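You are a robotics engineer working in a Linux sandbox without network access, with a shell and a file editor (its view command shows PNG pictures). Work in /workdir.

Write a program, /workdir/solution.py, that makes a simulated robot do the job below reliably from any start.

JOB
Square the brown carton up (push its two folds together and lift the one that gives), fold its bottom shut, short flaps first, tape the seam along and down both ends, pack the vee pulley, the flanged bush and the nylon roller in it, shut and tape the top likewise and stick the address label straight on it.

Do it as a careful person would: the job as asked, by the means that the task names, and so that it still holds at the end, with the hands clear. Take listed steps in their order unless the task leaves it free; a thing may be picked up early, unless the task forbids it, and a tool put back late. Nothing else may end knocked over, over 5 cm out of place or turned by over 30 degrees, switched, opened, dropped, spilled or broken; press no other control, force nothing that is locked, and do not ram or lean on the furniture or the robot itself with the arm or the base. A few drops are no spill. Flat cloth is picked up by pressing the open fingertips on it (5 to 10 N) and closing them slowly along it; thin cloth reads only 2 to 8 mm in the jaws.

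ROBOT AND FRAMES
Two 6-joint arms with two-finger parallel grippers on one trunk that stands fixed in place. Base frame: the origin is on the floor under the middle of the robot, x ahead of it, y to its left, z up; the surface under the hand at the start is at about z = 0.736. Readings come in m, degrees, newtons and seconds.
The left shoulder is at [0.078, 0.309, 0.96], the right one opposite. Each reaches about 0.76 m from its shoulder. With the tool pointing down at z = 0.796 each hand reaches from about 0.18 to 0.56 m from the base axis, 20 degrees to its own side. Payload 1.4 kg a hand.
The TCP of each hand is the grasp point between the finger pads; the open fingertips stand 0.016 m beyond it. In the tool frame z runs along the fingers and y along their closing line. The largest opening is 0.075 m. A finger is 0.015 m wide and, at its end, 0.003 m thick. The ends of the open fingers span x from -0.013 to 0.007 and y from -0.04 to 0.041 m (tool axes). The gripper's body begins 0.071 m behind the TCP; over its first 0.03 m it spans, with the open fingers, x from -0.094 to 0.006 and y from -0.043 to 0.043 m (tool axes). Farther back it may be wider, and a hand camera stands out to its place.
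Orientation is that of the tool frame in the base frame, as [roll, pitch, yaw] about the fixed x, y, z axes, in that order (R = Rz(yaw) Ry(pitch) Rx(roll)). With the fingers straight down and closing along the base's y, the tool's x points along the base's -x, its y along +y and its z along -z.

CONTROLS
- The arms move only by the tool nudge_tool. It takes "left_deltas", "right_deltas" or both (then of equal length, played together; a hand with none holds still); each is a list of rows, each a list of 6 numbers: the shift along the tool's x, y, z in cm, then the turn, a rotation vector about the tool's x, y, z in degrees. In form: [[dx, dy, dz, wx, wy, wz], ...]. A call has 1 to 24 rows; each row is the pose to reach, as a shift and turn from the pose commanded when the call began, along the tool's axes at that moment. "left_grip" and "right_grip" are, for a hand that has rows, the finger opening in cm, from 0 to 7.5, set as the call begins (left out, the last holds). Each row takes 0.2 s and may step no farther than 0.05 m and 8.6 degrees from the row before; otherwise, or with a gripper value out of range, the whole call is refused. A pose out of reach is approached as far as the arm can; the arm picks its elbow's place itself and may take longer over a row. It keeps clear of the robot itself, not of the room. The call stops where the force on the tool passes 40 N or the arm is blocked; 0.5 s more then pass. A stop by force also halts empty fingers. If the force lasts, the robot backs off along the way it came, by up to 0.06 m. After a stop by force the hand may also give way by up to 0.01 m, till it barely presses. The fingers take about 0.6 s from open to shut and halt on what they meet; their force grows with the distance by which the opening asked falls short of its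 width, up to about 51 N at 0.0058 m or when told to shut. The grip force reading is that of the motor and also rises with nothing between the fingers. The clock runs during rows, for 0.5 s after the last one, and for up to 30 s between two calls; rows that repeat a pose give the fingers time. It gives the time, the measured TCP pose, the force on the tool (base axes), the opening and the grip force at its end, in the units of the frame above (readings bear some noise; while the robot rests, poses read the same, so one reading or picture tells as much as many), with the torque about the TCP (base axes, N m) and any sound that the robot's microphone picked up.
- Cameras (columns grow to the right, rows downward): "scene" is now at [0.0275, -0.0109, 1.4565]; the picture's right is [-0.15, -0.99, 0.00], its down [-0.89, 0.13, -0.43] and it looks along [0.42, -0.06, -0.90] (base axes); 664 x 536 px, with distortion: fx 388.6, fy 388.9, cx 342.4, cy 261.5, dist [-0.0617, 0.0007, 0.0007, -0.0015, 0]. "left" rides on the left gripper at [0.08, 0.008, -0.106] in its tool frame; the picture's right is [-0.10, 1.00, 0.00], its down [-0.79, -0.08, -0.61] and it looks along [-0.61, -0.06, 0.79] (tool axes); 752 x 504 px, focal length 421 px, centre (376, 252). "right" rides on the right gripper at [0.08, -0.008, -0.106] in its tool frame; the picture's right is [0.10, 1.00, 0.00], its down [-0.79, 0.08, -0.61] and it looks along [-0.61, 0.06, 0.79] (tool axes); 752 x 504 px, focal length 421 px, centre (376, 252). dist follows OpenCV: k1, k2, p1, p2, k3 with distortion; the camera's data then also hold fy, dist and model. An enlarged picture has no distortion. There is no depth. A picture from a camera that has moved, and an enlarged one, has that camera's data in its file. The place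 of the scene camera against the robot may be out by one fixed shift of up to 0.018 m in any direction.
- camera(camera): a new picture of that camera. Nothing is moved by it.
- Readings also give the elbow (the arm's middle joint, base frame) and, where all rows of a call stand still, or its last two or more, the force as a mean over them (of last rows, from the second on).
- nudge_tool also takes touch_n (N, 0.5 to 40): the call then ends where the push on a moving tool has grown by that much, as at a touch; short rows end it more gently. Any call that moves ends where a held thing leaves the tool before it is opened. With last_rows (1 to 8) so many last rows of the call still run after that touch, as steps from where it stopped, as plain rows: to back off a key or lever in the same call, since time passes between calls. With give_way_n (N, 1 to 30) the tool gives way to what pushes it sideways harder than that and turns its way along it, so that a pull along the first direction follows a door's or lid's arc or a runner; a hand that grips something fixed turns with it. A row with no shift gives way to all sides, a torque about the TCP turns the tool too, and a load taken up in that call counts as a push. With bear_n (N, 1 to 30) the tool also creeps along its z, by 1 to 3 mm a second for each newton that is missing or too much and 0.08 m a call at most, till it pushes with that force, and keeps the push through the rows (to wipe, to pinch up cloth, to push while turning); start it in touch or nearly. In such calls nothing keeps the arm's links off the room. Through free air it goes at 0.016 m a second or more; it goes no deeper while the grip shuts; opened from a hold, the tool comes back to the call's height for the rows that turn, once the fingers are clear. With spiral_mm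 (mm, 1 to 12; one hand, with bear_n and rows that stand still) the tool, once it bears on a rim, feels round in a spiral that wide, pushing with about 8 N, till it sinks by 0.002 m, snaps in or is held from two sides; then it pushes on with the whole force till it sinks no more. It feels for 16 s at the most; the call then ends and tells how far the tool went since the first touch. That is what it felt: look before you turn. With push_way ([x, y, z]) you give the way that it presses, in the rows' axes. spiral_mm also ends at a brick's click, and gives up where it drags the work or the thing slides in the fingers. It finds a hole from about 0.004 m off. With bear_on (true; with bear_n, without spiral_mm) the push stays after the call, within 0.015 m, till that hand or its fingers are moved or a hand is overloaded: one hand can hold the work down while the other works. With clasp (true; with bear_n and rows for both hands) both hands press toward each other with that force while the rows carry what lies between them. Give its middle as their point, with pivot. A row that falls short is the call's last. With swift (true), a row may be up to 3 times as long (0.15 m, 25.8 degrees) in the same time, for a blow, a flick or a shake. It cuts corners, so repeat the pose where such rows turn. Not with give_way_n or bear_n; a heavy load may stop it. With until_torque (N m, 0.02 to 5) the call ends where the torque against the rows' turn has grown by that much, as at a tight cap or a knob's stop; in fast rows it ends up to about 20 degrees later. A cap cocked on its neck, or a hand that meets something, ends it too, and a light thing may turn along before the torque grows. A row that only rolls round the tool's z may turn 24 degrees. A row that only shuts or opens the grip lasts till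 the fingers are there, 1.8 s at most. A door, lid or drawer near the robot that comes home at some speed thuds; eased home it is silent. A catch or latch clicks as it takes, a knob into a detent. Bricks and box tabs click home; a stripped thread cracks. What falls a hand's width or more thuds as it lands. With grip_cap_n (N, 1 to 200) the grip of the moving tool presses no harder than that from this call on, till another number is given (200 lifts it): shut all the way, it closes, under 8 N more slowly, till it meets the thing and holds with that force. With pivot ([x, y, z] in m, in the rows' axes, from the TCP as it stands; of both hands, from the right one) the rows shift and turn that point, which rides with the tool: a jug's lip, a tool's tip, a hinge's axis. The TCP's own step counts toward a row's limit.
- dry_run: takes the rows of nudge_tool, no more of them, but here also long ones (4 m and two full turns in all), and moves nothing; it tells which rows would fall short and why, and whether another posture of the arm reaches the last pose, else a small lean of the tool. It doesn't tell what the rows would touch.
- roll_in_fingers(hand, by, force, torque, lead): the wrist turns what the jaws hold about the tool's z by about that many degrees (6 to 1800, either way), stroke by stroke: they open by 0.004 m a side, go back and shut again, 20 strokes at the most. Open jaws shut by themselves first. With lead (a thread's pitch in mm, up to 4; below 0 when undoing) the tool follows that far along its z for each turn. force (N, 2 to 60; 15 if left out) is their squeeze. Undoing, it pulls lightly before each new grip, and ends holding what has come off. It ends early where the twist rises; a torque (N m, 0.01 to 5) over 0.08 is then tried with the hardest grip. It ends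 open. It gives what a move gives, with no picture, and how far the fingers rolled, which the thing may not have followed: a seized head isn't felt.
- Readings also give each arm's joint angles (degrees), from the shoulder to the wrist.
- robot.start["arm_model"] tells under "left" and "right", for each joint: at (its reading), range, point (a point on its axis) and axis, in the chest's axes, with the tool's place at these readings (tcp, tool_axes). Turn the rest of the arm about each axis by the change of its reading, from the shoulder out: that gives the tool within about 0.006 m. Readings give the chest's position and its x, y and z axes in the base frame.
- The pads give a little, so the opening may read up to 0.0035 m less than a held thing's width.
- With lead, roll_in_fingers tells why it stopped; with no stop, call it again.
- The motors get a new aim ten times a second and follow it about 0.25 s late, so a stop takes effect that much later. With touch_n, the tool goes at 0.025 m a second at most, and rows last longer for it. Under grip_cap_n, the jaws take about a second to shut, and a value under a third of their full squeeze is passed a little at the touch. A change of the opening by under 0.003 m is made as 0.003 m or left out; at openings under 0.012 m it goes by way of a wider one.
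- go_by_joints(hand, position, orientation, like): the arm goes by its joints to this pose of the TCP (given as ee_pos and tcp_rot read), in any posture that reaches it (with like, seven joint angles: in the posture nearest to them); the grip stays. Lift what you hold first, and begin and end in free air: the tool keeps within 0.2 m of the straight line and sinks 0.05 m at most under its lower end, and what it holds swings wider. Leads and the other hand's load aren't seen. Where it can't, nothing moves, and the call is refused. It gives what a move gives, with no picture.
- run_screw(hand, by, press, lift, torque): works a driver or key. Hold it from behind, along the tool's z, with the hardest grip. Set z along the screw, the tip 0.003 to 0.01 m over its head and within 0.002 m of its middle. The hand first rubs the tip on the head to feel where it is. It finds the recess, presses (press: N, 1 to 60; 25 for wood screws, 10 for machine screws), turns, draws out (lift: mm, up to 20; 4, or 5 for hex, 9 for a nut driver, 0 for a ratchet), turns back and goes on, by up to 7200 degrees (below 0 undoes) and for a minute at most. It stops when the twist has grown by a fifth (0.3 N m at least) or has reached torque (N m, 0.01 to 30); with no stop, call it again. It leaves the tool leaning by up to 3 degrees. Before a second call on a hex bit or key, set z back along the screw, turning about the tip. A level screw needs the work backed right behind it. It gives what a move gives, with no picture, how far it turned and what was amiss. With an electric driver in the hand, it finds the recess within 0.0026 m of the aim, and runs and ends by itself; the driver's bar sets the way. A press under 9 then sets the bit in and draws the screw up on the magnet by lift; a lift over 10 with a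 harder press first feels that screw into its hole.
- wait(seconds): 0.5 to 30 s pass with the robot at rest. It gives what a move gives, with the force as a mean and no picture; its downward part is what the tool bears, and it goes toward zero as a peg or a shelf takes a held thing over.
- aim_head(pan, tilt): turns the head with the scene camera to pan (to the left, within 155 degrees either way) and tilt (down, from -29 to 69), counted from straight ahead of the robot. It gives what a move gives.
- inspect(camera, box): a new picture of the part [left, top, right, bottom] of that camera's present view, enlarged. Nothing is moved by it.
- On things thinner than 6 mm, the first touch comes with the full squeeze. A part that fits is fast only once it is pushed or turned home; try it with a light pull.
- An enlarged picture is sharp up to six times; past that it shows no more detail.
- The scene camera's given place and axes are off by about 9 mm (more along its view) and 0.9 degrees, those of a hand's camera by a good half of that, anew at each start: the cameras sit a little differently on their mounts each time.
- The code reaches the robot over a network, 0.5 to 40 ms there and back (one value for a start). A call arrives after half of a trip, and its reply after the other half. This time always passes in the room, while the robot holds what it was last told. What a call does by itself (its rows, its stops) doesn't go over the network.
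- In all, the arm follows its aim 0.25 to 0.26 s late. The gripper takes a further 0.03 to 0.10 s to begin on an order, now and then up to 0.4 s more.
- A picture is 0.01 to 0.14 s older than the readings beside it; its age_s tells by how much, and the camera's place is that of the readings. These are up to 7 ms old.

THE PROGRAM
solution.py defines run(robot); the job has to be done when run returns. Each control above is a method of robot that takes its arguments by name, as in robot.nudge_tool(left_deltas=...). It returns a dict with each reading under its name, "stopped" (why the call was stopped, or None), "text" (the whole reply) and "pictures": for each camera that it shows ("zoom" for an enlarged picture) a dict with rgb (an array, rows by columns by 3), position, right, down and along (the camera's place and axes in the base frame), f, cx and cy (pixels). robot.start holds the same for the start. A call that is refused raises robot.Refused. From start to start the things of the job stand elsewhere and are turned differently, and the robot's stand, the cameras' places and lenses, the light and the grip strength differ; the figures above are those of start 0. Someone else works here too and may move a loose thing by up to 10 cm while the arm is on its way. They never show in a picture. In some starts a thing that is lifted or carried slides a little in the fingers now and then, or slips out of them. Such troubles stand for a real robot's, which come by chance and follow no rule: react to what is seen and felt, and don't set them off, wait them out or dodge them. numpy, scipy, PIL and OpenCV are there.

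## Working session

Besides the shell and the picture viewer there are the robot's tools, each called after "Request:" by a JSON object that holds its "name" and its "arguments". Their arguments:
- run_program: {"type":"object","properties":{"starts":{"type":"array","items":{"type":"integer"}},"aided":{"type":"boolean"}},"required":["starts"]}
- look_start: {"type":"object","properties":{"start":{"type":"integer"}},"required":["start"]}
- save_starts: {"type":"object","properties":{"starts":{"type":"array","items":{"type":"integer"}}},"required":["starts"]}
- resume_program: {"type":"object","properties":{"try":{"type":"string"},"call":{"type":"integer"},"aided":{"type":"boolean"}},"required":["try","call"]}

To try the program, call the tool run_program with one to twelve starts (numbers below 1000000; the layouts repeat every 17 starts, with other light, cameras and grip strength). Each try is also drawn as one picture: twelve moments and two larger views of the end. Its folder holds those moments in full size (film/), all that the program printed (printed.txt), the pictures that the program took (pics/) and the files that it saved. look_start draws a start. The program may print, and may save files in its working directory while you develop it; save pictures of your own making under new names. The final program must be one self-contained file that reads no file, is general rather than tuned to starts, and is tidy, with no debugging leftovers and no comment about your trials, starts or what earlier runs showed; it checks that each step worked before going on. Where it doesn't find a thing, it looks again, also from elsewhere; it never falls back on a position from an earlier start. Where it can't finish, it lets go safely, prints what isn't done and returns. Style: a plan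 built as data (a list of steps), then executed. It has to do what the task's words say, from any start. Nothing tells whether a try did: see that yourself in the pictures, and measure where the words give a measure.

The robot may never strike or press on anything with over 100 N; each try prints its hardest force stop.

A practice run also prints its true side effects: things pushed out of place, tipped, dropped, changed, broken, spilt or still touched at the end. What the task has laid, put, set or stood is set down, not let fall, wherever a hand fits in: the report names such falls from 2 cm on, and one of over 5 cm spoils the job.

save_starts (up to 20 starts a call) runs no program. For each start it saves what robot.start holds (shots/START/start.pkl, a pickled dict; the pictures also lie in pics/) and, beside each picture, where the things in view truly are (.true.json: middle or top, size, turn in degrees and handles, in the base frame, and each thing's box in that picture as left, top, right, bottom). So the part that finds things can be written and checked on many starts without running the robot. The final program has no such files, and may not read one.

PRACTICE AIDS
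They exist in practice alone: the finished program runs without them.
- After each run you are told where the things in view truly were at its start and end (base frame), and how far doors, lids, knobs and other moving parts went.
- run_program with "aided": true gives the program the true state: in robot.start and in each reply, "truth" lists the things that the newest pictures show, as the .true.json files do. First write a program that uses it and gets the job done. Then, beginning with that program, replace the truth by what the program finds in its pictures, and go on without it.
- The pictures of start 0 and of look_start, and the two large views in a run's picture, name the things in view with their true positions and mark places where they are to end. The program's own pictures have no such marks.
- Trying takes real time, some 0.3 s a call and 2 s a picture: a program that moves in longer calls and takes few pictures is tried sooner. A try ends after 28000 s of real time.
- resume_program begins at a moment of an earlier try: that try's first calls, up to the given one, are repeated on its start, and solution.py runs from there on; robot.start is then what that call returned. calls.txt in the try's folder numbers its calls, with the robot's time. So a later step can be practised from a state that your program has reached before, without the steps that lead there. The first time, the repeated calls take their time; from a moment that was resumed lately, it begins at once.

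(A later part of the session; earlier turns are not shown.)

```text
Attempt 1 to tape the top did not work: the gun has slipped in the fingers.
The carton is packed, taped and labelled.

start 700041: the program ran to its end; ended at 1367 s after 675 calls; force stops 0; side effects: none; picture: runs/129_start700041/film.png
truly, at the start (base frame, m): brown carton middle [0.494, -0.17, 0.746], turned -57.0 degrees; vee pulley middle [0.344, -0.015, 0.758], turned 47.0 degrees; brown carton inside top [0.459, -0.193, 0.823], turned -57.0 degrees; flanged bush middle [0.392, 0.083, 0.759], turned 37.0 degrees; nylon roller middle [0.347, 0.16, 0.76], turned 145.0 degrees; address label middle [0.556, 0.063, 0.82], turned -102.0 degrees; top nut middle [0.378, 0.483, 0.751], turned 93.0 degrees; brown carton left bottom flap middle [0.409, -0.189, 0.753], turned to 0.0 degrees (shut 90.0, open 0.0); brown carton front bottom flap middle [0.422, -0.217, 0.746], turned to 0.0 degrees (shut 90.0, open 0.0); die spring middle [0.485, 0.448, 0.769], turned -87.0 degrees; brown carton left wall middle [0.478, -0.145, 0.753], turned to 2.0 degrees (shut 90.0, open 0.0); strip guide middle [0.347, 0.637, 0.75], turned -81.0 degrees; backing plate middle [0.47, 0.567, 0.754], turned -90.0 degrees; brown carton back bottom flap middle [0.504, -0.343, 0.755], turned to 0.0 degrees (shut 90.0, open 0.0); headed punch middle [0.572, 0.517, 0.782], turned -87.0 degrees; brown carton back wall middle [0.576, -0.296, 0.755], turned to 178.0 degrees (shut 90.0, open 0.0)
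truly, at the end (base frame, m): brown carton middle [0.36, -0.17, 0.794], turned 133.0 degrees; nylon roller middle [0.379, -0.086, 0.768], turned 126.0 degrees; address label middle [0.441, -0.089, 0.845], turned -137.0 degrees; top nut middle [0.378, 0.483, 0.751], turned 93.0 degrees; die spring middle [0.485, 0.448, 0.769], turned -87.0 degrees; backing plate middle [0.47, 0.567, 0.754], turned -90.0 degrees; strip guide middle [0.347, 0.637, 0.75], turned -81.0 degrees; headed punch middle [0.572, 0.517, 0.782], turned -87.0 degrees; headed punch middle [0.57, 0.567, 0.782], turned -87.0 degrees; punch block middle [0.571, 0.542, 0.758], turned -87.0 degrees; red tape gun middle [0.535, -0.598, 0.773], turned 26.0 degrees; brown carton front top flap middle [0.387, -0.143, 0.842], turned to 90.2 degrees (shut 90.0, open 0.0)
truly, parts that move: brown carton left bottom flap turns from 90 (shut) to 0 (open) degrees: 0 at the start, -5.5 to 157 on the way, 89.7 at the end; brown carton front bottom flap turns from 90 (shut) to 0 (open) degrees: 0 at the start, -0.5 to 90.5 on the way, 90 at the end; brown carton left wall turns from 90 (shut) to 0 (open) degrees: 2 at the start, 2 to 135 on the way, 87.6 at the end; brown carton back bottom flap turns from 90 (shut) to 0 (open) degrees: 0 at the start, -17.6 to 90.5 on the way, 90 at the end; brown carton back wall turns from 90 (shut) to 0 (open) degrees: 178 at the start, 45 to 178 on the way, 92.4 at the end; brown carton left top flap turns from 90 (shut) to 0 (open) degrees: 0 at the start, -1.2 to 139.8 on the way, 89.9 at the end; brown carton front top flap turns from 90 (shut) to 0 (open) degrees: 0 at the start, -0.9 to 90.3 on the way, 90.2 at the end; brown carton back top flap turns from 90 (shut)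 to 0 (open) degrees: 0 at the start, -1.7 to 89 on the way, 88.9 at the end
The carton is packed, taped and labelled.

start 840055: the program ran to its end; ended at 1447 s after 712 calls; force stops 0; side effects: none; picture: runs/129_start840055/film.png
truly, at the start (base frame, m): brown carton middle [0.361, -0.171, 0.746], turned -105.0 degrees; vee pulley middle [0.318, 0.02, 0.758], turned -1.0 degrees; brown carton inside top [0.32, -0.159, 0.823], turned -105.0 degrees; flanged bush middle [0.392, 0.043, 0.759], turned -118.0 degrees; nylon roller middle [0.286, 0.132, 0.76], turned 162.0 degrees; address label middle [0.454, 0.148, 0.819], turned -85.0 degrees; brown carton left wall middle [0.369, -0.142, 0.752], turned to 2.0 degrees (shut 90.0, open 0.0); brown carton front bottom flap middle [0.278, -0.148, 0.746], turned to 0.0 degrees (shut 90.0, open 0.0); brown carton back wall middle [0.321, -0.315, 0.755], turned to 178.0 degrees (shut 90.0, open 0.0); brown carton left bottom flap middle [0.289, -0.12, 0.752], turned to 0.0 degrees (shut 90.0, open 0.0); brown carton back bottom flap middle [0.238, -0.292, 0.755], turned to 0.0 degrees (shut 90.0, open 0.0); brown carton front top flap middle [0.444, -0.194, 0.746], turned to 0.0 degrees (shut 90.0, open 0.0); brown carton left top flap middle [0.448, -0.164, 0.752], turned to 0.0 degrees (shut 90.0, open 0.0); label feeder middle [0.487, 0.151, 0.782], turned -85.0 degrees; brown carton back top flap middle [0.404, -0.338, 0.755], turned to 0.0 degrees (shut 90.0, open 0.0); leaflet middle [0.654, -0.189, 0.877], turned -92.0 degrees
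truly, at the end (base frame, m): brown carton middle [0.336, -0.219, 0.794], turned 135.0 degrees; nylon roller middle [0.356, -0.137, 0.767], turned 151.0 degrees; address label middle [0.414, -0.138, 0.845], turned -137.0 degrees; top nut middle [0.36, 0.481, 0.751], turned 87.0 degrees; die spring middle [0.463, 0.437, 0.769], turned -93.0 degrees; red tape gun middle [0.387, -0.556, 0.773], turned -1.0 degrees; backing plate middle [0.459, 0.557, 0.754], turned -96.0 degrees; headed punch middle [0.556, 0.497, 0.782], turned -93.0 degrees; headed punch middle [0.559, 0.547, 0.782], turned -93.0 degrees; punch block middle [0.557, 0.522, 0.758], turned -93.0 degrees; label feeder middle [0.487, 0.15, 0.782], turned -85.0 degrees; brown carton front top flap middle [0.363, -0.192, 0.842], turned to 90.2 degrees (shut 90.0, open 0.0); brown carton left top flap middle [0.436, -0.212, 0.838], turned to 89.9 degrees (shut 90.0, open 0.0)
truly, parts that move: brown carton left wall turns from 90 (shut) to 0 (open) degrees: 2 at the start, 2 to 135 on the way, 87.5 at the end; brown carton front bottom flap turns from 90 (shut) to 0 (open) degrees: 0 at the start, -0.3 to 90.5 on the way, 90 at the end; brown carton back wall turns from 90 (shut) to 0 (open) degrees: 178 at the start, 45 to 178 on the way, 92.5 at the end; brown carton left bottom flap turns from 90 (shut) to 0 (open) degrees: 0 at the start, -5.9 to 157.5 on the way, 89.7 at the end; brown carton back bottom flap turns from 90 (shut) to 0 (open) degrees: 0 at the start, -19 to 90.4 on the way, 90 at the end; brown carton front top flap turns from 90 (shut) to 0 (open) degrees: 0 at the start, -7.3 to 90.3 on the way, 90.2 at the end; brown carton left top flap turns from 90 (shut) to 0 (open) degrees: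 0 at the start, -1.1 to 139.8 on the way, 89.9 at the end; brown carton back top flap turns from 90 (shut) to 0 (open) degrees: 0 at the start, -1.5 to 89.4 on the way, 89.4 at the end
The carton is packed, taped and labelled.
```

```bash
cd /workdir && python3 dev/sheet.py 129 0 6 && cp my/a.png my/s129a.png && python3 dev/sheet.py 129 6 12 && cp my/a.png my/s129b.png; cmp solution.py final_v6.py && echo same; grep -h Attempt runs/12[89]_start*/printed.txt | sed 's/.*work: //' | sort | uniq -c; grep -l Attempt runs/12[89]_start*/printed.txt | wc -l; grep -nE 'open\(|imread|imwrite|np\.load|np\.save|^import|^from|print\(' solution.py; sed -n '/^PLAN/,$p' solution.py
```

```text
same
      3 a thing has slipped out of the fingers.
      2 the fingers missed the nylon roller.
      1 the fingers missed the vee pulley.
      1 the fold does not give.
      3 the gun has slipped in the fingers.
      2 the nylon roller is not where it was.
9
8:import copy
9:import re
11:import cv2
12:import numpy as np
13:from scipy.optimize import least_squares, minimize
14:from scipy.sparse.csgraph import dijkstra
15:from scipy.spatial.transform import Rotation as Rot
1548:def bend_open(job):
1597:        bend_open(job)
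2446:            print(f"Attempt {count + 1} to {what} did not work: {trouble}.")
2450:            print(f"Could not {what}: {trouble}. Also not done: {', '.join(later[0] for later in PLAN[index + 1:]) or 'nothing'}.")
2452:    print("The carton is packed, taped and labelled.")
PLAN = [
    ("learn where cameras and fingers are", calibrate),
    ("find the things", find_things),
    ("make room for the carton", make_room),
    ("push the carton's folds together and lift one", open_up),
    ("bend the carton open", bend_open),
    ("stand it bottom up", stand_up),
    ("set it square", set_square),
    ("lay the tape gun ready", ready_gun),
    ("fold the bottom's short flaps", fold_shorts),
    ("fold the bottom's first long flap", crease_long, FRONT),
    ("fold the bottom's second long flap", crease_long, BACK),
    ("tape the bottom", tape_seam),
    ("tip the carton on its end", tip_over, 0),
    ("tip it on its bottom", tip_over, -1),
    ("open the top wide", spread_flap),
    ("pack the vee pulley", pack, "vee pulley", 0.068),
    ("pack the flanged bush", pack, "flanged bush", 0.008),
    ("pack the nylon roller", pack, "nylon roller", -0.044),
    ("fold the top's short flaps", fold_shorts),
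    ("fold the top's first long flap", crease_long, FRONT),
    ("fold the top's second long flap", crease_long, BACK),
    ("tape the top", tape_seam),
    ("put the tape gun back", return_gun),
    ("stick the label on", stick_label),
    ("make sure that the label is straight", check_label),
]


def attempt(job, action, *details):
    """Do something; gives what went wrong, if anything did."""
    try:
        action(job, *details)
    except Exception as trouble:
        return trouble
    return None


def run(robot):
    job = Job(robot)
    for index, (what, *step) in enumerate(PLAN):
        for count in range(ATTEMPTS):
            job.retrying = count > 0
            trouble = attempt(job, *step)
            if trouble is None:
                break
            print(f"Attempt {count + 1} to {what} did not work: {trouble}.")
            if attempt(job, Job.back_off):
                attempt(job, Job.back_off)
        else:
            print(f"Could not {what}: {trouble}. Also not done: {', '.join(later[0] for later in PLAN[index + 1:]) or 'nothing'}.")
            return
    print("The carton is packed, taped and labelled.")
```

View /workdir/my/s129a.png

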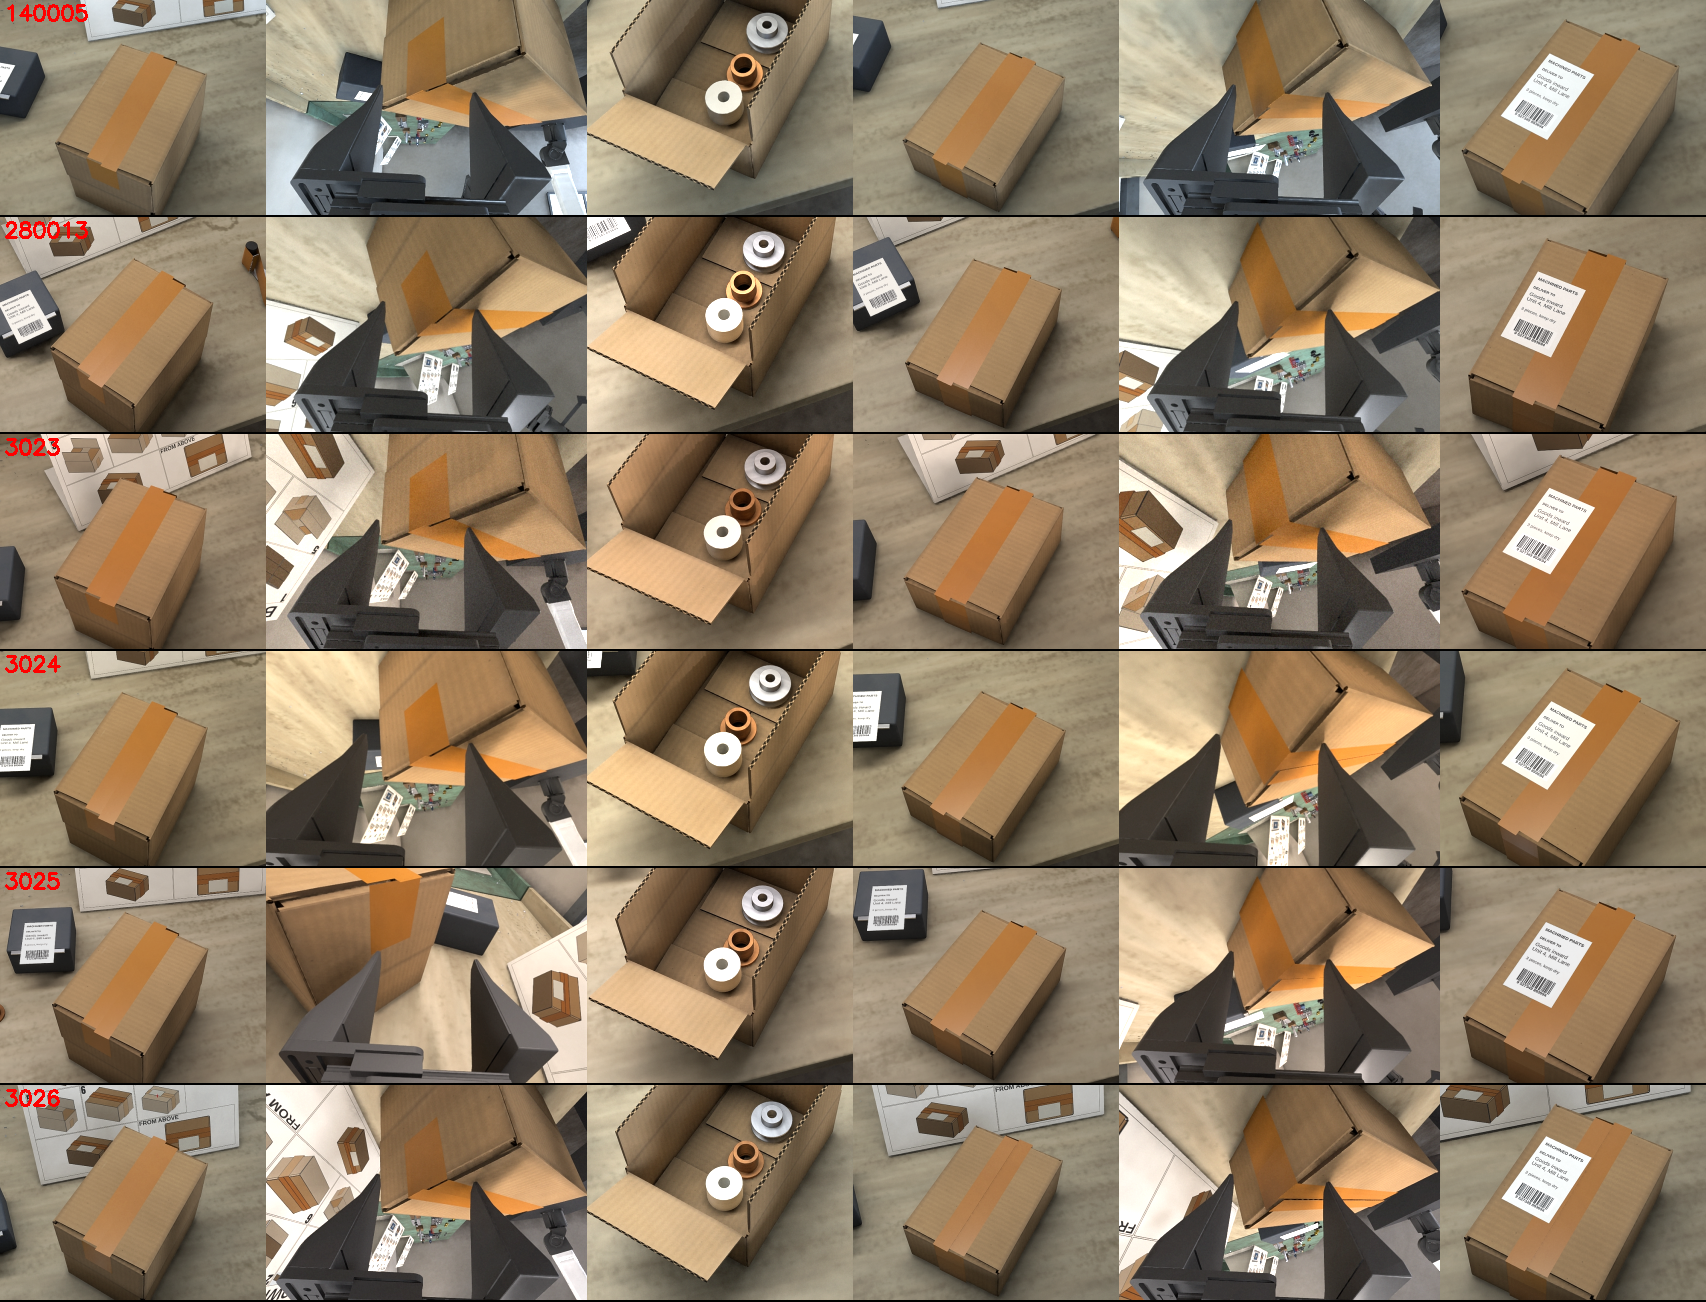

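View /workdir/my/s129b.png

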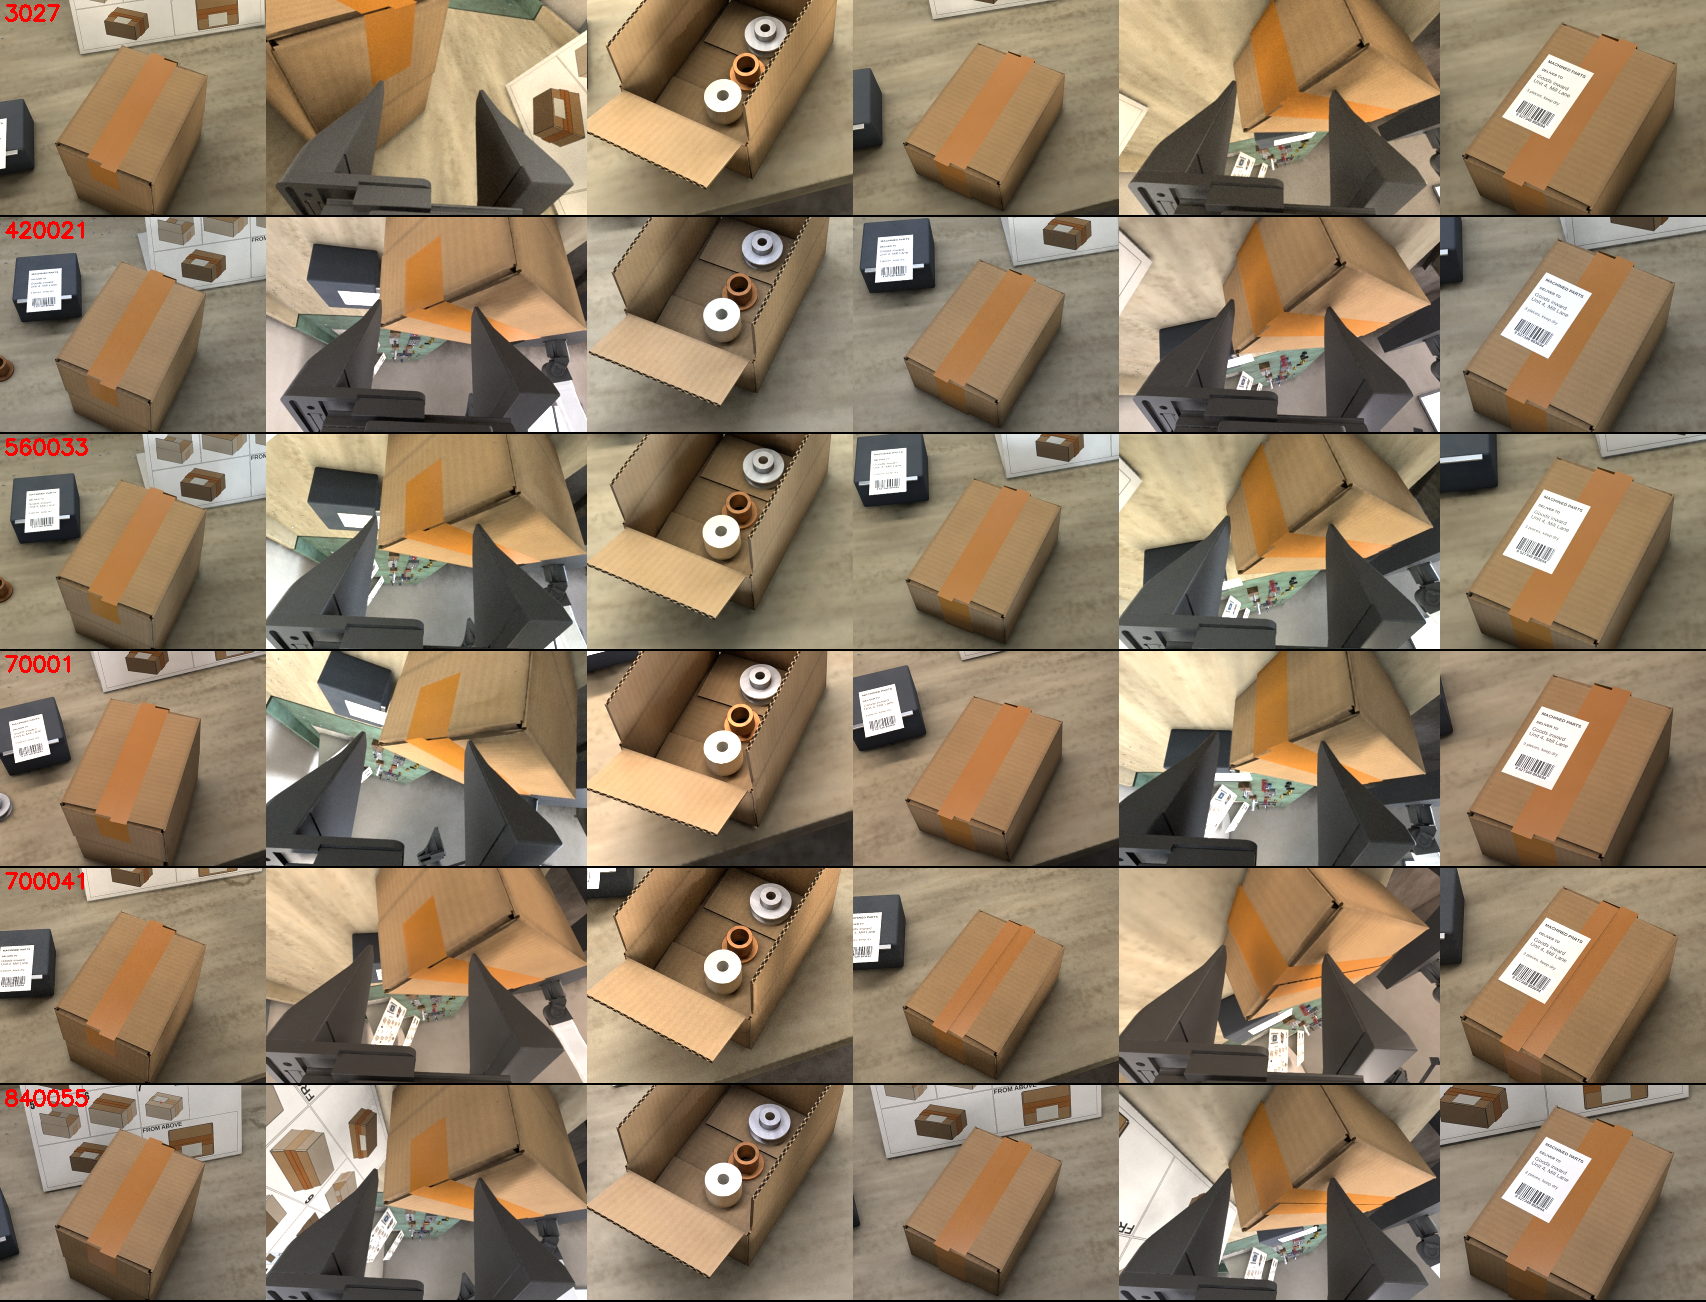

